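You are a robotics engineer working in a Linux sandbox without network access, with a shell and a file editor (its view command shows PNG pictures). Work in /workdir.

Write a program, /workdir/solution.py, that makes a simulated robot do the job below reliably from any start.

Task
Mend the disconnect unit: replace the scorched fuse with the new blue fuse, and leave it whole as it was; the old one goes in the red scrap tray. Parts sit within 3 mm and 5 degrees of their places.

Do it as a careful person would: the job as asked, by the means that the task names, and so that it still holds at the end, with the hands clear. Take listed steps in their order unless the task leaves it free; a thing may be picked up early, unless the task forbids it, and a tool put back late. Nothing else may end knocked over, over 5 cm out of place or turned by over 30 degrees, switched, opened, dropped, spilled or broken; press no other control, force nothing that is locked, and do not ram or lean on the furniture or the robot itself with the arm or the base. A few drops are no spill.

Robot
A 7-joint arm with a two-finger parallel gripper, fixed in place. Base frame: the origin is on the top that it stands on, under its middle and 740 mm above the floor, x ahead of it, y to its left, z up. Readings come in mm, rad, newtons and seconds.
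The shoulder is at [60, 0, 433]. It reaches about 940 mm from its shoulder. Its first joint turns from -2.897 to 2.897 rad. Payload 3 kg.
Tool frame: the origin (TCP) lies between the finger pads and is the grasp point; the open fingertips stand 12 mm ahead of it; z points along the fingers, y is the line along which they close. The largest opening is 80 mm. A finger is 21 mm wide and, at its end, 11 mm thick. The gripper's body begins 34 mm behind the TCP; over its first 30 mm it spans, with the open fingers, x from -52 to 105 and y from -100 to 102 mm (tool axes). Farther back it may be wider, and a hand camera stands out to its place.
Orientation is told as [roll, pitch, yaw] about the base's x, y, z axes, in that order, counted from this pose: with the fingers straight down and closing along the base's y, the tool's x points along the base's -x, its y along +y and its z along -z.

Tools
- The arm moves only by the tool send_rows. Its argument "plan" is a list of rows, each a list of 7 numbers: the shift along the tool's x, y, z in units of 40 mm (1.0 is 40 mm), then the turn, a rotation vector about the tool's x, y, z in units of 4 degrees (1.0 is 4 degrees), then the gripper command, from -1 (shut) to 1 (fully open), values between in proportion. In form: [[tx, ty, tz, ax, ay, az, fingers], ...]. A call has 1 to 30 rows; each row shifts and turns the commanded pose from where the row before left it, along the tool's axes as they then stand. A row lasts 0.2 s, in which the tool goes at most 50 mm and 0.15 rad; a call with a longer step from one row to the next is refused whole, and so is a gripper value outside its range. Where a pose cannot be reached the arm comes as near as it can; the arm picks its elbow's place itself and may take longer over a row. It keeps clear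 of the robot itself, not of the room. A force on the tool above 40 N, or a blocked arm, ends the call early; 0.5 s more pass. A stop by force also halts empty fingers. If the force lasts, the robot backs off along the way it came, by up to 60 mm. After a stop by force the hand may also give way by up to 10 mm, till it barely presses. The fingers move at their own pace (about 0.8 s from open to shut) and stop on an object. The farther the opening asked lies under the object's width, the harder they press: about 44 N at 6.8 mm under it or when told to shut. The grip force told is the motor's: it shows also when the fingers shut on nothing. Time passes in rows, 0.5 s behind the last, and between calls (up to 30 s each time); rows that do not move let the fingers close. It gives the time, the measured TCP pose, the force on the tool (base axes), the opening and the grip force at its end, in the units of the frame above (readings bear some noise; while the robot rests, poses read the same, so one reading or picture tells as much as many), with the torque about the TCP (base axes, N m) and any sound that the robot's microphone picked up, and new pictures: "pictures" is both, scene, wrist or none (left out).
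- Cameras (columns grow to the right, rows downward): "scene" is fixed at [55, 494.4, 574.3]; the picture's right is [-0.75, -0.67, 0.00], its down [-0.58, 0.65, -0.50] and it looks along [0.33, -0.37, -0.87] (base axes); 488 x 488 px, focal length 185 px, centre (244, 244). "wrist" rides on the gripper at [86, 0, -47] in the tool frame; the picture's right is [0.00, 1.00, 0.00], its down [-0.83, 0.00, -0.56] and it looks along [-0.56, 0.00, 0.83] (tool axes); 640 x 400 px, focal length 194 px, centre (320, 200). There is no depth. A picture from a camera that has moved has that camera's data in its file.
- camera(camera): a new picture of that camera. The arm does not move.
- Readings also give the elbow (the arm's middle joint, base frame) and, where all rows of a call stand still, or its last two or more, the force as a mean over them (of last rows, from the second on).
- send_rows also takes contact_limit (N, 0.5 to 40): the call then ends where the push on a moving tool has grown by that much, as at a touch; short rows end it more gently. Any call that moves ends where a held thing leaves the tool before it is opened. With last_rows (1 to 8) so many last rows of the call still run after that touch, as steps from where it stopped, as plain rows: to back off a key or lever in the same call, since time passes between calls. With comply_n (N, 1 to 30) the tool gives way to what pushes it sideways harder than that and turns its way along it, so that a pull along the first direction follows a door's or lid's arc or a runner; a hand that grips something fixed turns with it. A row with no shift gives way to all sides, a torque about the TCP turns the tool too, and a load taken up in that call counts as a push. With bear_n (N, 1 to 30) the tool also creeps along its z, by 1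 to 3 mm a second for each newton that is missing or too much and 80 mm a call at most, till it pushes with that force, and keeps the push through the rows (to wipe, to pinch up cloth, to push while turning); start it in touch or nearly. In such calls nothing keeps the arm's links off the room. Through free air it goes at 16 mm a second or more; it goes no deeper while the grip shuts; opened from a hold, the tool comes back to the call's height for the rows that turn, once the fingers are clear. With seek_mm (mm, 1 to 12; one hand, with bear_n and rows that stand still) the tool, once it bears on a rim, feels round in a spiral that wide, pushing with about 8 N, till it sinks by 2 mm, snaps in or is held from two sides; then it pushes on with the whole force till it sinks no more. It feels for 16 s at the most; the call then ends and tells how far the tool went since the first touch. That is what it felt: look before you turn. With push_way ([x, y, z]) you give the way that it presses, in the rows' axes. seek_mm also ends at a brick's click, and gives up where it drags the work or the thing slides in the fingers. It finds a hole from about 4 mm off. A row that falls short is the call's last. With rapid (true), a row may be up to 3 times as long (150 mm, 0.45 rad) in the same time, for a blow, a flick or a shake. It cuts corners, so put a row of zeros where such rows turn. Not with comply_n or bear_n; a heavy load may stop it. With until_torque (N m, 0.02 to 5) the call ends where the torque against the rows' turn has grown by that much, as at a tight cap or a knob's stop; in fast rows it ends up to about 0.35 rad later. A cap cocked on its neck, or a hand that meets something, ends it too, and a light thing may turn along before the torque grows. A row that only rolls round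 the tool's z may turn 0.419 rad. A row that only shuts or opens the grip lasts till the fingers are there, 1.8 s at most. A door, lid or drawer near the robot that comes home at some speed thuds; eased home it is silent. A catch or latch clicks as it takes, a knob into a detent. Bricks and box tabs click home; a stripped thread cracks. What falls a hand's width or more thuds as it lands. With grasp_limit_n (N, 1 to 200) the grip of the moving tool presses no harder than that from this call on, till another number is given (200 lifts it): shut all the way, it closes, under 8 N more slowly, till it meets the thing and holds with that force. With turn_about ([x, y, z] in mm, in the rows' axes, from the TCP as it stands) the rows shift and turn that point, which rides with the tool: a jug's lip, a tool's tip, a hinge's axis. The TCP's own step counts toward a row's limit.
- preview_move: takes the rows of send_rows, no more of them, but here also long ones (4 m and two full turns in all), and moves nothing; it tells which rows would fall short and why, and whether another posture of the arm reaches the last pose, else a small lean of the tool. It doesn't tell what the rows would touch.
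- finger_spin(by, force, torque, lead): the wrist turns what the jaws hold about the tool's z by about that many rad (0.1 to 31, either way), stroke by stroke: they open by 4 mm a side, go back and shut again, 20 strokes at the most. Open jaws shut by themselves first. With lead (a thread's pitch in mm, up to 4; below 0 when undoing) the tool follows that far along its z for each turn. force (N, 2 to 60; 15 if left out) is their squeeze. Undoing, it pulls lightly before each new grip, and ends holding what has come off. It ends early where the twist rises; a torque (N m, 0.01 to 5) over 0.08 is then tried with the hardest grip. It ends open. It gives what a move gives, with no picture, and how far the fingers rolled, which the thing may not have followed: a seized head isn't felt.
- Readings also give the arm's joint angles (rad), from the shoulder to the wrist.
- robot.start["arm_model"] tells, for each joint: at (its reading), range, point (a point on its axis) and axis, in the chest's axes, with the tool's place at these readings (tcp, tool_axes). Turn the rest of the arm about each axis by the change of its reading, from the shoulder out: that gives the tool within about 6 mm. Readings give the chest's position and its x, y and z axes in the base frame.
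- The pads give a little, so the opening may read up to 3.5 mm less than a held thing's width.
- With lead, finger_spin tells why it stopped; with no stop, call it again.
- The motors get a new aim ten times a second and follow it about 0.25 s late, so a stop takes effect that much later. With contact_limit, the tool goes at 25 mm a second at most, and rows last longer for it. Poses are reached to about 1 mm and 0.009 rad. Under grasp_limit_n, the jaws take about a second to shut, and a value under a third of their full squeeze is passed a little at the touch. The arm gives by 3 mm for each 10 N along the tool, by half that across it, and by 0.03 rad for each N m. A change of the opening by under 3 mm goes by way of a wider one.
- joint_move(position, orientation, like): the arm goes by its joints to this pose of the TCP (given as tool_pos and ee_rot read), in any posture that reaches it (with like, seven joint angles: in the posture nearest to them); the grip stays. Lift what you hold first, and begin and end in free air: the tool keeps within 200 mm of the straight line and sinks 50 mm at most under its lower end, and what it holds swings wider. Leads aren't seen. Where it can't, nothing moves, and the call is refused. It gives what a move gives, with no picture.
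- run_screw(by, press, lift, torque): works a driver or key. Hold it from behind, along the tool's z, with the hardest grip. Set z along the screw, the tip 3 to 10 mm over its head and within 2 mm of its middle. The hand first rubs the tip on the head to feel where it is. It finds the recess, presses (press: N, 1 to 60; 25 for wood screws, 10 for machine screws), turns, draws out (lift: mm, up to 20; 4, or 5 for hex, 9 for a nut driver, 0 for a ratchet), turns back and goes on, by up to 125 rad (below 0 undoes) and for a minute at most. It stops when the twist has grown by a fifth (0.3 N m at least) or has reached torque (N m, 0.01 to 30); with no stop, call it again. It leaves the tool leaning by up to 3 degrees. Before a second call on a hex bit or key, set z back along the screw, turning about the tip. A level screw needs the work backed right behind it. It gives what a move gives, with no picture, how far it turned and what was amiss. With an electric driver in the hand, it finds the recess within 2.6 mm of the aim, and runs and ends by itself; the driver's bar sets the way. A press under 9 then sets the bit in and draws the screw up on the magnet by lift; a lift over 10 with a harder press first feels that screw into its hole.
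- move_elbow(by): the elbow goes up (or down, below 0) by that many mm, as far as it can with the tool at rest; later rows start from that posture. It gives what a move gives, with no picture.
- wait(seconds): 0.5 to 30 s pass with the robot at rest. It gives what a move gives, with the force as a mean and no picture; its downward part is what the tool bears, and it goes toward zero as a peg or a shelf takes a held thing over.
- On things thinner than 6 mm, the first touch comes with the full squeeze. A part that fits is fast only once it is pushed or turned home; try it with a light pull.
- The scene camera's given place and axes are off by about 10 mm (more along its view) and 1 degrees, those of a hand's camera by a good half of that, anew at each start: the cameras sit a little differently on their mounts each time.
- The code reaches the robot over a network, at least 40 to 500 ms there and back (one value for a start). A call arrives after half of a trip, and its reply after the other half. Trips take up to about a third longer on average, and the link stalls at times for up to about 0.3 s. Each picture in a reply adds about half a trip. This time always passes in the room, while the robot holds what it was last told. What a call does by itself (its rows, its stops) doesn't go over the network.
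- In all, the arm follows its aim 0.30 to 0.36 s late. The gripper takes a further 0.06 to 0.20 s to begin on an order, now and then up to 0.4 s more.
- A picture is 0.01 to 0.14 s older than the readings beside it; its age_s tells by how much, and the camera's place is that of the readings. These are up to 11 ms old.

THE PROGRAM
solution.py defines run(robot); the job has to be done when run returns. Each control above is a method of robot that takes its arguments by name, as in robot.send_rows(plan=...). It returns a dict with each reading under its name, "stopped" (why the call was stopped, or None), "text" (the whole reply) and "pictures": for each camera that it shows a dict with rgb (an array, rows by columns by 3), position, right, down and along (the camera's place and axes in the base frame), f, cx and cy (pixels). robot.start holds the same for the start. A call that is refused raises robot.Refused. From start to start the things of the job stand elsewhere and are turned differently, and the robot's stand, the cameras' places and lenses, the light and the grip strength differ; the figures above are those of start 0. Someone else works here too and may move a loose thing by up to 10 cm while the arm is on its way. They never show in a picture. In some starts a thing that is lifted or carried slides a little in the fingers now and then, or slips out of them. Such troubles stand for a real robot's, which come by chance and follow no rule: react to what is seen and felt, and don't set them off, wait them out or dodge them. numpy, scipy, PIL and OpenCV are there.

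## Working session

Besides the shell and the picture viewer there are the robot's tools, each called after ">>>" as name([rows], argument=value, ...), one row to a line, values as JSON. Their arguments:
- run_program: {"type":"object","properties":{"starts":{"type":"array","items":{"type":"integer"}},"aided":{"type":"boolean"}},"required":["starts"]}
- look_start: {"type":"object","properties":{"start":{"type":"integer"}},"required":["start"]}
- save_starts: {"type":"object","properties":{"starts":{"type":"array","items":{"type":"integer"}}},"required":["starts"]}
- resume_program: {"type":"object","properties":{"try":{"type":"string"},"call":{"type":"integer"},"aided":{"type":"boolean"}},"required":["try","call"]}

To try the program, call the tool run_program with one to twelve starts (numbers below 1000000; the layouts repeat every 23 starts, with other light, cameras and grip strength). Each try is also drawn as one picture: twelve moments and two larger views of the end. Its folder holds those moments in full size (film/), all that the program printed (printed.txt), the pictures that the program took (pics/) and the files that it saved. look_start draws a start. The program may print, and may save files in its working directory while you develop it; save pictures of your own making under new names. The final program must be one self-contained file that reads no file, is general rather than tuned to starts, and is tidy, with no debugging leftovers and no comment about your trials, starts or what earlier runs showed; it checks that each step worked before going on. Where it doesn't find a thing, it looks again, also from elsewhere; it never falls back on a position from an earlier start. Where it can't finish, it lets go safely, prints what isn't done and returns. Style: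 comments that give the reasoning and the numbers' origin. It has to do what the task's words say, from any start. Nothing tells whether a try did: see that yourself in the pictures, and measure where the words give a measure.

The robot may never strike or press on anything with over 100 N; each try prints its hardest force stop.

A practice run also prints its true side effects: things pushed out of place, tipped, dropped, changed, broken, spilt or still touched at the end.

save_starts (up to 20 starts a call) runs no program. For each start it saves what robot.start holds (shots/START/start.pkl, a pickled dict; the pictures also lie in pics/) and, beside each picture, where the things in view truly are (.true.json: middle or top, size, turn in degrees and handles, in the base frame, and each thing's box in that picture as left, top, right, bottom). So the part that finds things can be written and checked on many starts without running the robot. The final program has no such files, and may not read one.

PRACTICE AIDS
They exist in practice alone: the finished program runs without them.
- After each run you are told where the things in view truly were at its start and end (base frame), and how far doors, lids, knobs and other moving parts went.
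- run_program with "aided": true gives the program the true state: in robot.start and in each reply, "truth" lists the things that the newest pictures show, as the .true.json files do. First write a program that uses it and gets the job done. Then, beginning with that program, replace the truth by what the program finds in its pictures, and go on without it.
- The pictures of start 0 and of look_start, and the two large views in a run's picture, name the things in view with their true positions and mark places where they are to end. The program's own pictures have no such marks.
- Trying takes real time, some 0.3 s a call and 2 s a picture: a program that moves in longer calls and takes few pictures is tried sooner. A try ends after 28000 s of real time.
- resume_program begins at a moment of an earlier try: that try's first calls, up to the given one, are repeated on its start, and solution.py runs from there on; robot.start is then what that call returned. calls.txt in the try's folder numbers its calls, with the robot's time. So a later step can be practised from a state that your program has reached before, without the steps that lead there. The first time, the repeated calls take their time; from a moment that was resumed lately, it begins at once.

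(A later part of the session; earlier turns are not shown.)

```bash
cd /workdir; cat src/30_sight.py src/40_parts.py
```

```text
# --------------------------------------------------------------------- sight

CAMERA = pose((86, 0, -47), turn((0, -0.597, 0)) @ turn(UP * np.pi / 2))   # as specified, in the tool frame
# Each paint's range of hues in degrees and its least tint.  Green and blue may
# be paler: print covers much of the fuses' bands, and the table is beige.
PAINTS = {"red": (-15, 10, 0.13), "orange": (10, 32, 0.13), "yellow": (34, 68, 0.13),
          "green": (70, 175, 0.035), "blue": (185, 265, 0.04), "soot": (10, 50, 0.12)}
PALM = box((-52, 25), 105, (-85, -34))      # the part of the hand that shows in the picture
LEVEL = (10, 10, 0, 0, 0, 0.1)      # slack of a thing that stands on something flat,
ANY_WAY = (10, 10, 10, 0.2, 0.2, 0.2)   # and of one that has fallen


def finger_blocks(opening):
    """The two fingers in the tool frame; they thicken towards the hand."""
    half = opening / 2
    return [box(10.5, sorted((side * half, side * (half + thick))), z)
            for side in (1, -1) for thick, z in ((13.5, (-7, 12)), (19.5, (-15, -7)), (27, (-34, -15)))]


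@functools.lru_cache(64)
def finger_points(opening):
    return np.concatenate([filling(block, 6) for block in finger_blocks(opening)])


def sample(image, pixels):
    where = (pixels - 0.5).astype(np.float32).reshape(-1, pixels.shape[-2], 2)
    values = cv2.remap(image, where, None, cv2.INTER_LINEAR, borderMode=cv2.BORDER_REPLICATE)
    return values.reshape(pixels.shape[:-1] + image.shape[2:])


class View:
    """A picture of the hand camera."""

    def __init__(self, arm, picture):
        self.arm, self.tool, self.width = arm, arm.tool, arm.width
        self.rgb = (picture["rgb"] * arm.gains).astype(np.float32)
        self.f, self.centre = picture["f"], np.array([picture["cx"], picture["cy"]])
        # Shares of red, green and blue do not change with the shading; the
        # added 10 keeps the grain of dark pixels from counting as colour.
        self.shares = (self.rgb + 10) / (self.rgb + 10).sum(-1, keepdims=True)
        self.tints = {}

    def camera(self, mount=None):
        mount = self.arm.mount if mount is None else mount
        return self.tool @ pose(mount[:3]) @ CAMERA @ pose(axes=turn(mount[3:]))

    def pixels(self, points, mount=None):
        local = apply(inverse(self.camera(mount)), points)
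        return self.centre + self.f * local[..., :2] / np.maximum(local[..., 2:], 1)

    def onto(self, pixels, z):
        """Where the pixels' rays meet a level plane."""
        camera = self.camera()
        rays = np.c_[(pixels - self.centre) / self.f, np.ones(len(pixels))] @ camera[:3, :3].T
        return camera[:3, 3] + rays * (z - camera[2, 3]) / np.minimum(rays[:, 2:], -0.01)

    def sees(self, points, solids=(), margin=1):
        """Inside the picture, and hidden by neither the hand nor one of these solids."""
        pixels = self.pixels(points)
        seen = ((pixels > 3) & (pixels < np.array(self.rgb.shape[1::-1]) - 3)).all(-1)
        for place, blocks in [(self.tool, finger_blocks(self.width + 1) + [PALM]), *solids]:
            eye, local = apply(inverse(place), self.camera()[:3, 3]), apply(inverse(place), points)
            for block in blocks:
                seen &= ~crosses(block + [[-margin], [margin]], eye, local)
        return seen

    def colour_at(self, points):
        """The typical colour of the points that show, with green as 1."""
        colours = sample(self.rgb, self.pixels(points))[self.sees(points)] + 1
        return np.median(colours / colours[:, 1:2], axis=0)

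    def tint(self, paint):
        """How much of a paint each pixel shows, with the print on it filled in:
        about 0.3 on the parts, under 0.07 on the table and on greys."""
        if paint not in self.tints:
            way = np.cos(np.radians(np.mean(PAINTS[paint][:2]) - np.array([0, 120, 240])))
            tint = self.soot() if paint == "soot" else self.shares @ way
            self.tints[paint] = cv2.morphologyEx(tint.astype(np.float32), cv2.MORPH_CLOSE,
                                                 cv2.getStructuringElement(cv2.MORPH_ELLIPSE, (7, 7)))
        return self.tints[paint]

    def soot(self):
        """Soot is darker than the table, browner than the housing and duller than
        copper and tray: the log of its red over its blue lies at 0.35 to 0.65."""
        red, green, blue = np.log(np.moveaxis(cv2.GaussianBlur(self.rgb, (0, 0), 0.8) + 3, -1, 0))
        bright = np.log(np.percentile(self.rgb[..., 0], 85))
        soot = np.min([(red - blue - 0.2) / 0.15, (0.85 - red + blue) / 0.15, (green - blue - 0.05) / 0.1,
                       (bright - red - 0.5) / 0.3], axis=0)
        return 0.3 * cv2.morphologyEx(np.clip(soot, 0, 1), cv2.MORPH_OPEN, np.ones((3, 3), np.uint8))

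    def painted(self, paint):
        return (self.tint(paint) > PAINTS[paint][2]).astype(np.float32)

    def mask(self, paint):
        low, high, least = PAINTS[paint]
        mask = self.tint(paint) > least
        if paint != "soot":
            hue = cv2.cvtColor(self.rgb, cv2.COLOR_RGB2HSV)[..., 0]
            mask &= ((hue - low) % 360 < high - low) & (np.ptp(self.shares, axis=2) > 0.8 * least)
        return cv2.morphologyEx(mask.astype(np.uint8), cv2.MORPH_CLOSE, np.ones((5, 5), np.uint8))

    def patches(self, paint, z):
        """Middle and area of each patch of a paint, taken to lie at height z."""
        for rim in cv2.findContours(self.mask(paint), cv2.RETR_EXTERNAL, cv2.CHAIN_APPROX_SIMPLE)[0]:
            hull = cv2.convexHull(rim)[:, 0] + 0.5
            moments = cv2.moments(self.onto(hull, z)[:, :2].astype(np.float32))
            if cv2.contourArea(rim) > 15 and moments["m00"] > 0:
                yield np.array([moments["m10"], moments["m01"]]) / moments["m00"], moments["m00"]


class Shape:
    """Boxes with their paints.  The outline of a painted box is looked for as
    a drop in that paint, that of an "any" box as any change of colour; a box
    without paint only hides the others.  The shape is first spotted by a patch
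    of `paint` of about `area` mm^2 round the point `anchor`."""

    def __init__(self, paint, anchor, area, spacing, *parts):
        self.paint, self.anchor, self.area, self.parts = paint, np.array(anchor, float), area, parts
        rims = []
        for index, (block, colour) in enumerate(parts):
            for along in range(3) if colour else ():
                a, b = (along + 1) % 3, (along + 2) % 3
                count = int((block[1, along] - block[0, along]) / spacing)
                for i, j, k in itertools.product((0, 1), (0, 1), range(count)):
                    point = block[0] + (block[1] - block[0]) * (k + 0.5) / count
                    point[a], point[b] = block[i, a], block[j, b]
                    rims.append((index, colour, point, block.mean(0), np.eye(3)[along],
                                 np.eye(3)[a] * (2 * i - 1), np.eye(3)[b] * (2 * j - 1)))
        self.owner, self.paints, self.points, self.middles, self.tangents, self.face_a, self.face_b = map(np.array, zip(*rims))
        # Points on the faces that carry the main paint, each with its normal times its share of the area.
        skin = []
        for (block, colour), axis, side in itertools.product(parts, range(3), (0, 1)):
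            normal, size = np.eye(3)[axis], np.delete(np.ptp(block, axis=0), axis)
            if colour == paint and size.min() > 3:
                points = filling(np.where(normal, block[side], block + np.c_[[0.8, -0.8]] * spacing), 3.5 * spacing)
                skin += [(point, (2 * side - 1) * normal * size.prod() / len(points)) for point in points]
        self.skin, self.facing = map(np.array, zip(*skin))

    def outline(self, view, place):
        """Indices of the rim points that should show as outline in a view."""
        eye = apply(inverse(place), view.camera()[:3, 3])
        sight = self.points - eye
        rim = np.flatnonzero(((sight * self.face_a).sum(1) < 0) != ((sight * self.face_b).sum(1) < 0))
        shown = view.sees(apply(place, self.points[rim]))
        for index, (block, paint) in enumerate(self.parts):
            hidden = crosses(block, eye, eye + 0.99 * sight[rim])
            # A rim does not show against the same paint, unless that lies behind an unpainted box.
            if paint in PAINTS and not any(crosses(other, eye, block.mean(0)) for other, bare in self.parts if not bare):
                hidden |= (self.paints[rim] == paint) & crosses(block + [[-0.5], [0.5]], eye, eye + 9 * sight[rim])
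            shown &= ~hidden | (self.owner[rim] == index)
        return rim[shown]

    def edges(self, view, place, reach):
        """Match the outline with the picture's edges within `reach` pixels.
        Gives the matched model points, their pixels and normals, and how many
        points were to be seen."""
        rim = self.outline(view, place)
        if not len(rim):
            return np.zeros((0, 3)), np.zeros((0, 2)), np.zeros((0, 2)), 0
        points = self.points[rim]
        at, ahead, middle = view.pixels(apply(place, [points, points + self.tangents[rim], self.middles[rim]]))
        along = (ahead - at) / (np.linalg.norm(ahead - at, axis=1, keepdims=True) + 1e-9)
        normal = along[:, ::-1] * (1, -1)
        normal *= np.sign(((at - middle) * normal).sum(1, keepdims=True))
        steps = np.arange(-reach - 1.5, reach + 1.51, 0.5)
        lines = np.array([(at + k * along)[:, None] + steps[:, None] * normal[:, None] for k in (-1, 0, 1)])
        # Steps across two pixels, scaled so that 1 is just above the grain.
        profile = sample(view.rgb, lines).mean(0)
        step = np.linalg.norm(profile[:, :-4] - profile[:, 4:], axis=2) / 10
        for paint in PAINTS.keys() & set(self.paints[rim]):
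            profile = sample(view.tint(paint), lines).mean(0)
            step = np.where(self.paints[rim, None] == paint, (profile[:, :-4] - profile[:, 4:]) / 0.05, step)
        rows, best = np.arange(len(at)), step[:, 1:-1].argmax(1) + 1
        before, peak, after = (step[rows, best + k] for k in (-1, 0, 1))
        offset = steps[best + 2] + 0.25 * (after - before) / np.maximum(2 * peak - before - after, 1e-6)
        found = (peak > 1) & (peak >= before) & (peak >= after)
        return points[found], (at + offset[:, None] * normal)[found], normal[found], len(rim)

    def support(self, views, place, reach=1.0):
        """The share of the outline that lies on edges."""
        matches = [self.edges(view, place, reach) for view in views]
        return sum(len(match[0]) for match in matches) / max(sum(match[3] for match in matches), 25)

    def cover(self, view, places):
        """Where the painted points are at each of many poses, and how many pixels each covers."""
        points = self.skin @ places[:, :3, :3].swapaxes(1, 2) + places[:, None, :3, 3]
        eyes = (inverse(places) @ view.camera()[:, 3])[:, None, :3]
        depth = np.maximum(apply(inverse(view.camera()), points)[..., 2], 10)
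        pixels = np.maximum(((eyes - self.skin) * self.facing).sum(-1), 0) * view.f**2 / depth**3
        for block, _ in self.parts:
            pixels *= ~crosses(block, eyes, 0.999 * self.skin + 0.001 * eyes)
        return points, pixels

    def merit(self, views, place):
        """The support, lessened where over a fifth of the painted faces lacks its paint."""
        shown = painted = 0
        for view in views:
            points, pixels = self.cover(view, place[None])
            pixels = pixels * view.sees(points)
            shown += pixels.sum()
            painted += (pixels * sample(view.painted(self.paint), view.pixels(points))).sum()
        return self.support(views, place) * min(painted / max(0.8 * shown, 1), 1)

    def is_gone(self, view, place, reach, solids):
        """Whether a fair length of the outline should show past the solids, and under half of it does."""
        shown, matched = (view.sees(apply(place, points), solids).sum() for points in
                          (self.points[self.outline(view, place)], self.edges(view, place, reach)[0]))
        return shown > 25 and matched < shown / 2

    def fit(self, views, guess, slack=LEVEL, reaches=(4, 2, 1.5), mount_slack=(0,) * 6, last_at=None):
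        """The pose that lays the outline on the pictures' edges.  `slack` tells
        how far the guess may be off along and about its own axes, `mount_slack`
        the same for the camera's mount, which is then corrected too.  `last_at`
        gives the last view a pose of its own for the first matching."""
        arm, spread = views[0].arm, np.r_[slack, mount_slack]
        free, x, mount = np.flatnonzero(spread), np.zeros(np.count_nonzero(spread)), arm.mount

        def state(x):
            change = np.zeros(12)
            change[free] = x * spread[free]
            return guess @ pose(change[:3], turn(change[3:6])), mount + change[6:]

        def misses(x):
            place, mounted = state(x)
            return np.concatenate([((view.pixels(apply(place, points), mounted) - at) * normal).sum(1)
                                   for view, (points, at, normal, _) in zip(views, matches)])

        for reach in reaches:
            places = [state(x)[0]] * len(views)
            if last_at is not None:
                places[-1], last_at = last_at, None
            matches = [self.edges(view, place, reach) for view, place in zip(views, places)]
            # Gauss-Newton steps; matches far off the rest count little.
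            for _ in range(5 if any(len(match[0]) for match in matches) else 0):
                miss = misses(x)
                slopes = np.array([misses(x + 1e-3 * e) - miss for e in np.eye(len(x))]) / 1e-3
                weighted = slopes / (1 + (miss / max(reach / 4, 2 * np.median(np.abs(miss)))) ** 2)
                x = x - np.linalg.solve(weighted @ slopes.T + 0.1 * np.eye(len(x)), weighted @ miss + 0.1 * x)
            arm.mount = state(x)[1]
        return state(x)[0]

    def best_fit(self, views, guesses, slack):
        """The best pose from these guesses, and its merit.  A fit may catch on
        the next of several parallel edges, so it is also tried from a little aside."""
        best = None, 0
        for _ in range(3):
            places = [self.fit(views, guess, slack, (6, 3, 2, 1.5)) for guess in guesses]
            before, best = best[1], max([best] + [(place, self.merit(views, place)) for place in places],
                                        key=lambda found: found[1])
            if not max(before + 0.03, 0.25) < best[1] < 0.85:
                break
            guesses = [best[0] @ pose(step * np.eye(3)[axis]) for axis in np.flatnonzero(slack[:3]) for step in (3, -3, 8, -8)]
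        return best

    def find(self, views, z, where, slack=LEVEL):
        """The best pose at height z and its merit; (None, 0) if there is no
        fitting patch at a place that `where` accepts."""
        guesses = []
        size = np.linalg.norm(self.points - self.anchor, axis=1).max()
        for view in views:
            for middle, area in view.patches(self.paint, z + self.anchor[2]):
                sight = view.camera()[:3, 3] - np.r_[middle, z + self.anchor[2]]
                distance = np.linalg.norm(sight)
                if not (0.4 < area / self.area < 3.5 and sight[2] > 0.45 * distance and where(np.r_[middle, z])):
                    continue
                # Neighbouring guesses lie about 5 pixels apart at the far end.
                yaws = np.arange(0, 2 * np.pi, min(5 * distance / (size * view.f), 0.17))
                turned = [flat(*middle, z, yaw) @ flat(*-self.anchor[:2]) for yaw in yaws]
                guesses += sorted(turned, key=lambda guess: -self.support([view], guess, 4))[:6]
        return self.best_fit(views, guesses, slack)

    def spots(self, views):
        """Points at which the rays through fitting patches of two views meet, and
        then slivers of blue: that is all that shows of a fuse that lies upside down."""
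        rays = [(view.camera()[:3, 3], np.r_[middle, 30] - view.camera()[:3, 3]) for view in views
                for middle, area in view.patches(self.paint, 30) if 0.25 < area / self.area < 4]
        spots = []
        for (a, way_a), (b, way_b) in itertools.combinations(rays, 2):
            if np.linalg.norm(a - b) > 30:
                along_a, along_b = np.linalg.lstsq(np.c_[way_a, -way_b], b - a, rcond=None)[0]
                spots.append((a + along_a * way_a, b + along_b * way_b))
        spots = [(a + b) / 2 for a, b in sorted(spots, key=lambda ends: np.linalg.norm(ends[0] - ends[1]))
                 if np.linalg.norm(a - b) < 15 and -10 < a[2] < 120]
        if self.paint == "blue":
            slivers = sorted((-area, *middle) for view in views for middle, area in view.patches("blue", 12) if 30 < area < 600)
            spots += [np.array([x, y, 12]) for _, x, y in slivers]
        return [spot for k, spot in enumerate(spots) if all(np.linalg.norm(spot - other) > 12 for other in spots[:k])]

    def find_fallen(self, views, where, attitudes):
        """Like `find`, for a thing that may lie in any way and on anything."""
        guesses = []
        for spot in list(filter(where, self.spots(views)))[:3]:
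            turned = np.array([pose(spot - axes @ self.anchor, axes) for axes in attitudes])
            covers = [self.cover(view, turned) for view in views]
            # Which paint shows depends on the attitude; its middle is shifted onto the rays through the patches.
            stiffness, pull = 0.02 * np.eye(3), np.zeros((len(turned), 3))
            for view, (points, pixels) in zip(views, covers):
                patches = [(area, *middle) for middle, area in view.patches(self.paint, spot[2])
                           if np.linalg.norm(middle - spot[:2]) < 35 and area < 4 * self.area]
                if patches:
                    seen = np.r_[max(patches)[1:], spot[2]]
                    ray, weights = unit_vector(seen - view.camera()[:3, 3]), pixels[..., None] + 1e-9
                    across = np.eye(3) - np.outer(ray, ray)
                    stiffness, pull = stiffness + across, pull + (seen - (weights * points).sum(1) / weights.sum(1)) @ across
            shifts = pull @ inverse(stiffness)
            turned[:, :3, 3] += shifts
            # Paint met counts for an attitude, and paint missed against it.
            scores = sum((pixels * (2 * sample(view.painted(self.paint), view.pixels(points + shifts[:, None])) - 1)).sum(1)
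                         for view, (points, pixels) in zip(views, covers))
            likely = turned[np.argsort(-scores)[:150]]
            guesses += sorted(likely, key=lambda guess: -self.support(views, guess, 4))[:8]
        return self.best_fit(views, guesses, ANY_WAY)

# --------------------------------------------------------------------- parts
# Sizes were measured in pictures of the parts.  A part's frame lies in the
# middle of its underside, x along its length.  The unit's frame lies on the
# table under the lid's middle: x towards the plug, y towards the leaflet.

# Attitudes to try for a small fallen part, which looks the same from either end, and for the lid.
TUMBLED = Rotation.from_euler("xyz", list(itertools.product(
    range(0, 360, 18), range(-72, 91, 18), range(0, 180, 15))), degrees=True).as_matrix()
ASKEW = Rotation.from_euler("xyz", list(itertools.product(
    (0, -15, 15, -30, 30), (0, -8, 8, -16, 16), range(0, 360, 5))), degrees=True).as_matrix()


class Part:
    """`body` is the boxes it fills; the first is gripped to mount it.  `seat`
    is its pose in the unit, which it enters `entry` mm higher."""

    def __init__(self, name, shape, body, seat=None, entry=0):
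        self.name, self.shape, self.body, self.seat, self.entry = name, shape, body, seat, entry
        self.points = np.concatenate([filling(block, 10) for block in body])
        self.middle = UP * self.points[:, 2].max() / 2
        # Its usual pose in the tool frame: the fingertips 20 mm under its top.
        self.usual_hold = pose(2 * self.middle - UP * 8, FINGERS_DOWN)

    def underside(self, place):
        return apply(place, self.points)[:, 2].min()

    def righting(self, in_hand):
        """How far the hand has to lean to hold it upright, and how much of that may
        be left to its own weight: 70 % of the angle at which it would topple."""
        base, way = self.points[self.points[:, 2] == 0, :2], in_hand[2, :2]
        return lean_of(-in_hand), 0.7 * np.arctan2((base @ way).max(), self.middle[2] * np.linalg.norm(way))

    def at_rest(self, place):
        """As it comes to lie on the table: on the side that is lowest."""
        place = squared(place, np.abs(place[2, :3]).argmax(), UP, self.middle)
        return flat(z=-self.underside(place)) @ place

    def find_fallen(self, views, where):
        """Its pose however it lies, or None.  Of poses that fit about as well, one flat on the table
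        and upright is the likelier; all four long sides are tried, since a fuse's are nearly alike."""
        free, best = self.shape.find_fallen(views, where, ASKEW if self is LID else TUMBLED)
        if best < 0.3:
            return None
        fits = [(flat(z=max(-self.underside(free), 0)) @ free, best)]
        for quarter in range(4):
            guess = self.at_rest(free @ pose(self.middle, turn((quarter * np.pi / 2, 0, 0))) @ pose(-self.middle))
            vertical = np.abs(guess[2, :3]) > 0.5
            resting, merit = self.shape.best_fit(views, [guess], np.r_[10 * ~vertical, 0.1 * vertical])
            if merit > 0.45:
                fits.append((resting, 1.1 * (max(merit, best) if apart(resting, free) < 5 else merit)))
        place, merit = max(fits, key=lambda found: found[1] * (1 + 0.1 * found[0][2, 2]))
        return place if merit > 0.5 else None


def walled(x, y, floor, top):
    """An open box with walls of 4 mm."""
    return [box(x, y, (0, floor)), box(x, (y - 4, y), (0, top)), box(x, (-y, 4 - y), (0, top)),
            box((x - 4, x), y, (0, top)), box((-x, 4 - x), y, (0, top))]


def fuse(name, paint):
    """A body between two end plates with blades.  New ones are white with a
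    coloured band over top and sides; the scorched one is sooty all over."""
    body, plates = box(22.5, 13, (0, 30)), box(25, 12, (2, 28.5))
    ends = [box(sorted((inner * end, outer * end)), y, z)
            for inner, outer, y, z in ((25, 44.7, 2, (7, 20)), (22.5, 25, 12, (2, 28.5))) for end in (1, -1)]
    band = [(box(14.5, 12.8, (30, 30)), paint), *[(box(14.5, (y, y), (6.5, 30)), paint) for y in (13, -13)],
            (box(22.5, 12.5, (0, 29.5)), None)]
    painted, area = ([(body, paint)], 1500) if paint == "soot" else (band, 900)
    shape = Shape(paint, (0, 0, 22), area, 2, *painted, *[(block, "any") for block in ends])
    return Part(name, shape, [body, plates] + ends[:2], flat(-40, 0, 16), entry=11)


LID = Part("lid", Shape("yellow", (-68, 36, 10), 1320, 5,
                        (box(110, 60, (10, 10)), "any"),
                        (box((-100, 20), (-48, -28), (10, 10)), "any"),      # the white label
                        (box((-98, -38), (25, 47), (10, 10)), "yellow"),     # the warning label
                        (box((-35, 25), 7, (10, 34)), None),                 # the handle
                        (box((44, 96), (-41, -9), (10, 17)), None),          # the plug or its hole
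                        (box((48, 92), (-32, -18), (17, 42)), None)),
           [box((-35, 25), 7, (10, 34)), box(110, 60, (0, 10))], flat(0, 0, 44), entry=6)
LID_GREY = np.array([1.034, 1, 0.982])      # as an average camera sees it
PLUG = Part("service plug", Shape("orange", (0, 0, 29), 1900, 2.5,
                                  (box(26, 16, (16, 21)), "orange"),         # the flange
                                  (box(21.5, 6.7, (21, 45.3)), "orange"),    # the handle
                                  (box(20, 11, (0, 16)), None)),             # the black foot
            [box(22, 7, (21, 46)), box(26, 16, (16, 21)), box(20, 11, (0, 16))], flat(70, -25, 40), entry=14)
TRAY = Part("scrap tray", Shape("red", (0, 0, 22), 16000, 8, (box(79, 49, (1, 34)), "red")), walled(80, 50, 4, 35))
NEW_FUSE, OLD_FUSE = fuse("blue fuse", "blue"), fuse("scorched fuse", "soot")
SPARES = fuse("green fuse", "green"), fuse("yellow fuse", "yellow")

HOUSING = walled(110, 60, 11, 50) + [
    box(135, 12, (0, 9)),                                           # screw tabs
    box((-62, -18), 13, (0, 16)),                                   # the fuse's bed
    box((-91, -68), 7, (0, 37)), box((-12, 11), 7, (0, 37)),        # its clips
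    box((45, 95), (-41, -9), (0, 42)), box((42, 78), (7, 43), (0, 44))]     # the plug's socket and a can
# Palm and camera in the tool frame: the specified box, less the corners that
# were felt to be free by touching the table with the hand leaned.
HAND = np.concatenate([filling(block, 17) for block in (
    box(40, 102, (-34, -34)), box(52, 102, (-85, -44)), box((68, 91), 50, (-43, -43)), box((68, 105), 50, (-85, -59)))])
```

```bash
cd /workdir; cat src/50_bench.py src/55_plans.py
```

```text
# --------------------------------------------------------------------- bench

class Bench:
    """What stands where: the known parts as boxes, and a chart in the unit's
    frame of how far each spot is from anything else that isn't bare table."""

    CELL = 4.0
    CORNER = np.array([-600.0, -220.0])
    GRID = np.stack(np.meshgrid(np.arange(-600, 600, CELL), np.arange(-220, 520, CELL), 0, indexing="ij"), -1)[:, :, 0]

    def __init__(self, unit):
        self.unit = unit
        self.places = {part: unit @ part.seat for part in (OLD_FUSE, LID, PLUG)}
        self.seated = set(self.places)
        self.last = {}          # the last known poses of missing parts,
        self.fallen = set()     # and those of them that may lie in any way
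        self.bumps = []         # tool poses at which the arm was stopped, or on the way to which
        self.leaflet = None

    def forget(self, part):
        """Give up a part's place, and tell which it was."""
        self.seated.discard(part)
        if part in self.places:
            self.last[part] = self.places.pop(part)
        return self.last.get(part)

    def lose(self, part, place):
        """A part has got out of control at this place."""
        self.forget(part)
        self.last[part] = place
        self.fallen.add(part)

    def record(self, part, place):
        """All but the lid look the same from either end, and are taken to lie much as before."""
        ends = [place] if part is LID else [place, place @ flat(yaw=np.pi)]
        self.places[part] = min(ends, key=lambda end: angle_between(end, self.last.get(part, place)))
        self.fallen.discard(part)

    def solids(self, skip=None):
        return [(np.eye(4), STAND), (self.unit, HOUSING)] + [
            (place, part.body) for part, place in self.places.items() if part is not skip]

    def covers(self, point):
        """Whether a point lies on the part of the table that the job can use."""
        return -220 < apply(inverse(self.unit), point)[1] < 490 and polar(point)[0] < 900

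    def is_vacant(self, point):
        """Whether a lost part could be there: over the table, and in no known thing."""
        return self.covers(point) and min(self.known_gap(point), self.rear_gap(point[None])[0]) > 3

    def update(self, views, parts):
        """Find these parts anew, upright on the table."""
        def beside_unit(point):
            u, v, _ = apply(inverse(self.unit), point)
            return self.covers(point) and (abs(u) > 112 or abs(v) > 66)

        for part in parts:
            self.forget(part)
            place, merit = part.shape.find(views, 0, beside_unit)
            if merit > (0.3 if part is TRAY else 0.5):
                self.record(part, place)

    def chart(self, views):
        cells = apply(self.unit, self.GRID)
        u, v = self.GRID[..., 0], self.GRID[..., 1]
        near = (np.abs(u) < 400) & (np.abs(v - 40) < 180)
        bare, strange = np.zeros((2,) + u.shape, bool)
        for view in views:
            seen = view.sees(cells, self.solids(), margin=5)
            # The table is smooth, and even in shadow its share of blue is within
            # 0.01 of that round the unit; paper and floor have 0.015 more.
            colours = sample(cv2.GaussianBlur(view.rgb, (0, 0), 1.2), view.pixels(cells)) + 2
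            red, green, blue = np.moveaxis(colours / colours.sum(-1, keepdims=True), -1, 0)
            alike = np.all([np.abs(tinge - np.median(tinge[seen & near])) < limit
                            for tinge, limit in ((blue - green, 0.01), (red - green, 0.02))], axis=0)
            smooth = ndimage.gaussian_gradient_magnitude(np.log(colours.sum(-1)), 0.7) < 0.08
            table = ndimage.binary_opening(alike & smooth & seen, np.ones((3, 3)))
            bare |= ndimage.binary_propagation(table & near, mask=table)
            strange |= seen & ~alike
        # The blurred rims of known things are nothing strange.
        strange = ndimage.binary_opening(strange & ~bare & (self.known_gap(cells) > 12), np.ones((2, 2)))
        # With lid and tray accounted for, anything over 60 mm wide behind the unit is the leaflet.
        if self.leaflet is None or {LID, TRAY} <= self.places.keys():
            wide = ndimage.binary_opening(ndimage.binary_closing(strange, np.ones((5, 5))) & (v > 100), np.ones((15, 15)))
            self.leaflet = np.logical_or.accumulate(ndimage.binary_dilation(wide, iterations=5, mask=strange), axis=1)
        bare = ndimage.binary_closing(bare, np.ones((3, 3))) & ~self.leaflet
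        self.front_edge = np.percentile(v[bare & (np.abs(u) < 300)], 1)
        self.bare_within, self.strange_within, self.leaflet_within = (
            ndimage.distance_transform_edt(mask) * self.CELL for mask in (bare, ~strange, ~self.leaflet))

    def charted(self, chart, spots):
        return ndimage.map_coordinates(chart, np.moveaxis(spots - self.CORNER, -1, 0) / self.CELL, order=1, mode="nearest")

    def rear_gap(self, points):
        """Distance from the wall, which may begin where the chart ends, and from the
        leaflet.  That is 265 mm high and leans back by 27 degrees; 20 are counted on."""
        local = apply(inverse(self.unit), points)
        z = local[..., 2]
        leaflet = np.maximum(self.charted(self.leaflet_within, local[..., :2] - z[..., None] * (0, 0.36)), z - 275)
        return np.minimum(leaflet, self.GRID[0, -1, 1] - local[..., 1])

    def known_gap(self, points, skip=None):
        gaps = []
        for place, blocks in self.solids(skip):
            local = apply(inverse(place), points)
            gaps += [distance_to(block, local) for block in blocks]
        return np.min(gaps, axis=0)

    def gap(self, points, skip=None):
        """How far the points are from everything but the table top.  Small
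        unknown things count as high as a fuse or the tray."""
        local = apply(inverse(self.unit), points)
        strange = np.maximum(self.charted(self.strange_within, local[..., :2]), local[..., 2] - 35)
        return np.min([strange, self.rear_gap(points), self.known_gap(points, skip)], axis=0)

    def room(self, aim, opening, load=np.zeros((0, 3)), skip=None):
        """The least gap round fingers, hand, load, flange and forearm at a pose."""
        tool = aim.matrix
        hand = apply(tool, np.concatenate([HAND, finger_points(opening)]))
        if hand[:, 2].min() < 0 or not aim.reachable() or any(apart(tool, bump) < 40 for bump in self.bumps):
            return -np.inf
        # Flange and forearm count as balls of 65 mm.  The forearm can meet only leaflet, wall and pole.
        gaps = self.gap(np.r_[apply(tool, [(0, 0, -140), (0, 0, -207)]), hand, apply(tool, load)], skip)
        arm = aim.posture()
        forearm = np.array([arm.wrist + share * (arm.elbow - arm.wrist) for share in (0, 0.2, 0.4)])
        balls = np.r_[gaps[:2], self.rear_gap(forearm), distance_to(POLE, forearm)]
        return min(gaps[2:].min(), balls.min() - 65, hand[:, 2].min() + 1)

    def least_under(self, chart, outline, yaw):
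        """The least value of a chart under the hull of some points, for each place of them."""
        kernel = np.zeros((81, 81), np.uint8)
        cells = np.round(apply(flat(yaw=yaw), outline)[:, 1::-1] / self.CELL + 40).astype(np.int32)
        return cv2.erode(chart.astype(np.float32), cv2.fillConvexPoly(kernel, cv2.convexHull(cells), 1))

    def parking(self, part, keep_free, preferred_yaw, hand):
        """Poses on bare table for a part, the best first: near its seat, little turned, with
        room round it, in easy reach, too far from the edges to roll off, and away from the
        pole, which cramps the wrist.  `hand` is the hand's points in the part's frame."""
        cells = apply(self.unit, self.GRID)
        gap = self.gap(cells + UP * 5)
        free = np.min([gap, self.bare_within + 4] + [distance_to(block, apply(inverse(place), cells + UP * 5))
                                                     for place, block in keep_free], axis=0)
        radius = polar(np.moveaxis(cells, -1, 0))[0]
        site = (np.linalg.norm(self.GRID - part.seat[:3, 3], axis=-1) + 2 * np.maximum(np.abs(radius - 500) - 160, 0)
                + 3 * np.abs(self.GRID[..., 1] - np.clip(self.GRID[..., 1], self.front_edge + 130, 330))
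                + 8 * np.maximum(300 - distance_to(POLE, cells + UP * 100), 0))
        # Its footprint with the open fingers beside it, and what of the hand is lower than a fuse.
        footprint = filling(box(*np.maximum(part.points.max(0)[:2], 32), 0), 300)
        low_hand = np.r_[footprint, hand[hand[:, 2] < 30]]
        options = []
        for swing in np.radians(np.arange(-165, 181, 15)):
            yaw = preferred_yaw + swing
            margin = self.least_under(free, footprint, yaw)
            cost = site + 60 * abs(swing) - 10 * np.minimum(margin, 28)
            good = (margin > 6) & (self.least_under(gap, low_hand, yaw) > 2) & (radius > 270) & (radius < 780)
            options += [(cost[i, j], *self.GRID[i, j, :2], yaw) for i, j in np.argwhere(good[::3, ::3]) * 3]
        options.sort()
        # The best ones, and an even sample of the rest.
        options = options[:500] + options[500::1 + len(options) // 1500]
        return [self.unit @ flat(u, v, 0, yaw) for _, u, v, yaw in options]

# --------------------------------------------------------------------- plans

LOOK = 90.0     # from this far above its grip a whole part is in the picture
LEANS = (0, -0.2, 0.2, -0.45, 0.45, -0.6, 0.6, -0.9)    # of the hand at a grasp, about the line of closing
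Grasp = namedtuple("Grasp", "cost tool block axis bite spare roll")
# Ways to give in where room is short, the cheapest first: gripping off the middle,
# less deep than 20 mm, with less than 18 mm of spare opening, or with the hand rolled.
CONCESSIONS = sorted((abs(along) / 2 + (20 - bite) + (18 - spare) / 2 + 60 * abs(roll), along, bite, spare, roll)
                     for along, bite, spare, roll in itertools.product((0, -5, 5, -11, 11), (20, 14, 9), (18, 10, 5), (0, -0.2, 0.2))
                     if spare > 5 or not roll)


def can_right(part, in_hand):
    """Whether a held part can be stood up.  Just over the table, the hand can lean
    1.05 rad away from its camera, 0.75 towards it and little sideways."""
    needed, spare = part.righting(in_hand)
    return needed - spare < (0.3 if abs(in_hand[1, 2]) > 0.4 else 1.05 if in_hand[0, 2] > 0 else 0.75)


def grasps(bench, part, place):
    """The ways to grip any box of a part across a level axis, the best first."""
    def conceding(cost, tool, block, axis):
        length, _, height = (block[1] - block[0]) @ np.abs(place[:3, :3].T @ tool[:3, :3])
        for extra, along, bite, spare, roll in CONCESSIONS:
            if abs(along) < length / 2:     # the fingertips stand 12 mm ahead of the tool's origin
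                yield Grasp(cost + extra, tool @ pose((along, 0, bite - 12 - height / 2)), block, axis, bite, spare, roll)

    def fits(grasp):
        """The hand stays over the table, and the fingers shut without meeting the part's other boxes."""
        fingers = np.concatenate([finger_points(width_of(grasp) + spare) for spare in (grasp.spare, 3)])
        return (apply(aim_of(grasp).matrix, np.r_[HAND, fingers])[:, 2].min() + 1 > grasp.spare / 5 and
                all(distance_to(block, apply(inverse(place) @ grasp.tool, fingers)).min() > 1 for block in part.body))

    ways = []
    for block, axis, side, lean in itertools.product(part.body, range(3), (1, -1), LEANS):
        across, width = side * place[:3, axis], np.ptp(block[:, axis])
        if abs(across[2]) > 0.5 or width > OPEN - 18:
            continue
        x = np.cross(UP, across) / np.linalg.norm(across[:2])
        tool = pose(apply(place, block.mean(0)), np.c_[x, across, np.cross(x, across)] @ turn((0, lean, 0)))
        cost = 10 * abs(lean) + abs(Aim.within_stops(tool).yaw - heading(bench.unit))
        cost += 20 * (block is not part.body[0] or axis != 1) + 10 * (width < 10)
        if part is not OLD_FUSE:        # the others have to end upright, lid and plug also the same way round
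            in_hand = inverse(tool) @ place
            cost += 30 * lean_of(-in_hand) if can_right(part, in_hand) else 120
            if lean_of(place) > 2.4:    # leaning first towards the camera and then away turns it over furthest
                cost += 40 * (0.9 - max(-lean, lean / 2))
            cost += 20 * (axis == 1 and side < 0 and part is not NEW_FUSE)
        ways.append(conceding(cost, tool, block, axis))
    return filter(fits, heapq.merge(*ways, key=lambda grasp: grasp.cost))


def aim_of(grasp):
    return Aim.within_stops(grasp.tool @ pose(axes=turn((grasp.roll, 0, 0))))


def width_of(grasp):
    return np.ptp(grasp.block[:, grasp.axis])


def has_room(bench, part, grasp):
    """Whether the hand gets to a grasp, touching nothing else."""
    aim, opening = aim_of(grasp), width_of(grasp) + grasp.spare
    return all(bench.room(aim.back(way).eased() if way else aim, opening, skip=part) > grasp.spare / 5
               for way in (0, 35, LOOK))


def will_have_room(bench, part, grasp, moved):
    """The same once the part has been moved, should it land up to 5 mm off."""
    return all(has_room(bench, part, grasp._replace(tool=flat(*off) @ moved @ grasp.tool))
               for off in ((5, 0), (-5, 0), (0, 5), (0, -5)))


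def lowered(part, in_hand, aim, spot):
    """The aim shifted till the held part stands on a spot."""
    place = aim.matrix @ in_hand
    return aim.shifted(spot - np.r_[apply(place, part.middle)[:2], part.underside(place)])


def plan_parking(bench, part, in_hand, opening, keep_free):
    """Where to put a part down on the table and how it will lie there, or None.  A fallen
    part is stood up by leaning the hand.  If it is not held so that this can be done, it
    is laid where there is room to take it so, and tipped over if it is upside down."""
    needed, spare = part.righting(in_hand)
    leans = [max(needed - left, 0) for left in (0, spare / 2, spare) if can_right(part, in_hand) and needed - left < 1.2]
    yaw = -Aim.of(inverse(in_hand), 0).yaw      # the part's, with the hand square to the unit
    origin = bench.unit @ flat(yaw=yaw)
    for lean in leans + [1.2, 1.0, 0.8] * bool(needed > 2.2) + [0]:
        # How it goes at the origin; any other place only shifts and turns all of this.
        aim = Aim.within_stops(origin @ inverse(in_hand))
        tool = lowered(part, in_hand, aim._replace(tilt=aim.tilt * lean / max(needed, 1e-6)), origin[:3, 3]).matrix
        lying = tool @ in_hand if lean == 0 and needed > spare else part.at_rest(tool @ in_hand)
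        ways = list(itertools.islice(grasps(bench, part, lying), 8))
        hand = np.concatenate([apply(inverse(origin) @ each, HAND) for each in [tool] + [way.tool for way in ways[:1]]])
        fair = []
        # The best grasp should be open for taking it again, or else one of the next.
        for place in bench.parking(part, keep_free, yaw, hand) if hand[:, 2].min() > 2 else ():
            moved = place @ inverse(origin)
            aim = Aim.within_stops(moved @ tool)
            if bench.room(aim, opening) > 4 and bench.room(aim.back(LOOK).eased(), opening) > 10:
                if any(will_have_room(bench, part, grasp, moved) for grasp in ways[:1]):
                    return aim, moved @ lying
                fair.append((aim, moved))
        for aim, moved in fair:
            if any(will_have_room(bench, part, grasp, moved) for grasp in ways[1:]):
                return aim, moved @ lying
        if fair and (lean == 0 or not leans):
            return fair[0][0], fair[0][1] @ lying
    return None


def plan_scrapping(bench, in_hand, opening):
    """Where to let the fuse go in the tray.  Best is the middle of its floor,
    but the leaflet or the robot's stand may be in the hand's way."""
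    tilts = [np.zeros(3)] + [turn(UP * way) @ (lean, 0, 0) for lean in (0.15, 0.3) for way in np.arange(0, 6.2, np.pi / 4)]
    options = itertools.product((0, np.pi), (0, -12, 12, -24, 24), (0, -10, 10), (0, 10, 20), tilts)
    lengthwise = heading(bench.places[TRAY]) - heading(FINGERS_DOWN @ in_hand[:3, :3])

    def aim_at(half_turn, along, across, height, tilt):
        spot = apply(bench.places[TRAY], (along, across, 4 + height))
        return lowered(OLD_FUSE, in_hand, Aim.within_stops(Aim(spot, lengthwise + half_turn, tilt).matrix), spot)

    def cost(option):
        half_turn, along, across, height, tilt = option
        swing = abs(wrap(lengthwise + half_turn - heading(bench.unit)))
        return swing + abs(along) / 4 + abs(across) / 3 + height + 25 * np.linalg.norm(tilt)

    for option in sorted(options, key=cost):
        aim = aim_at(*option)
        if bench.room(aim, opening) > 4 and bench.room(aim.back(LOOK).eased(), opening) > 10:
            return aim
    raise Trouble("there is no room for the hand at the scrap tray")
```

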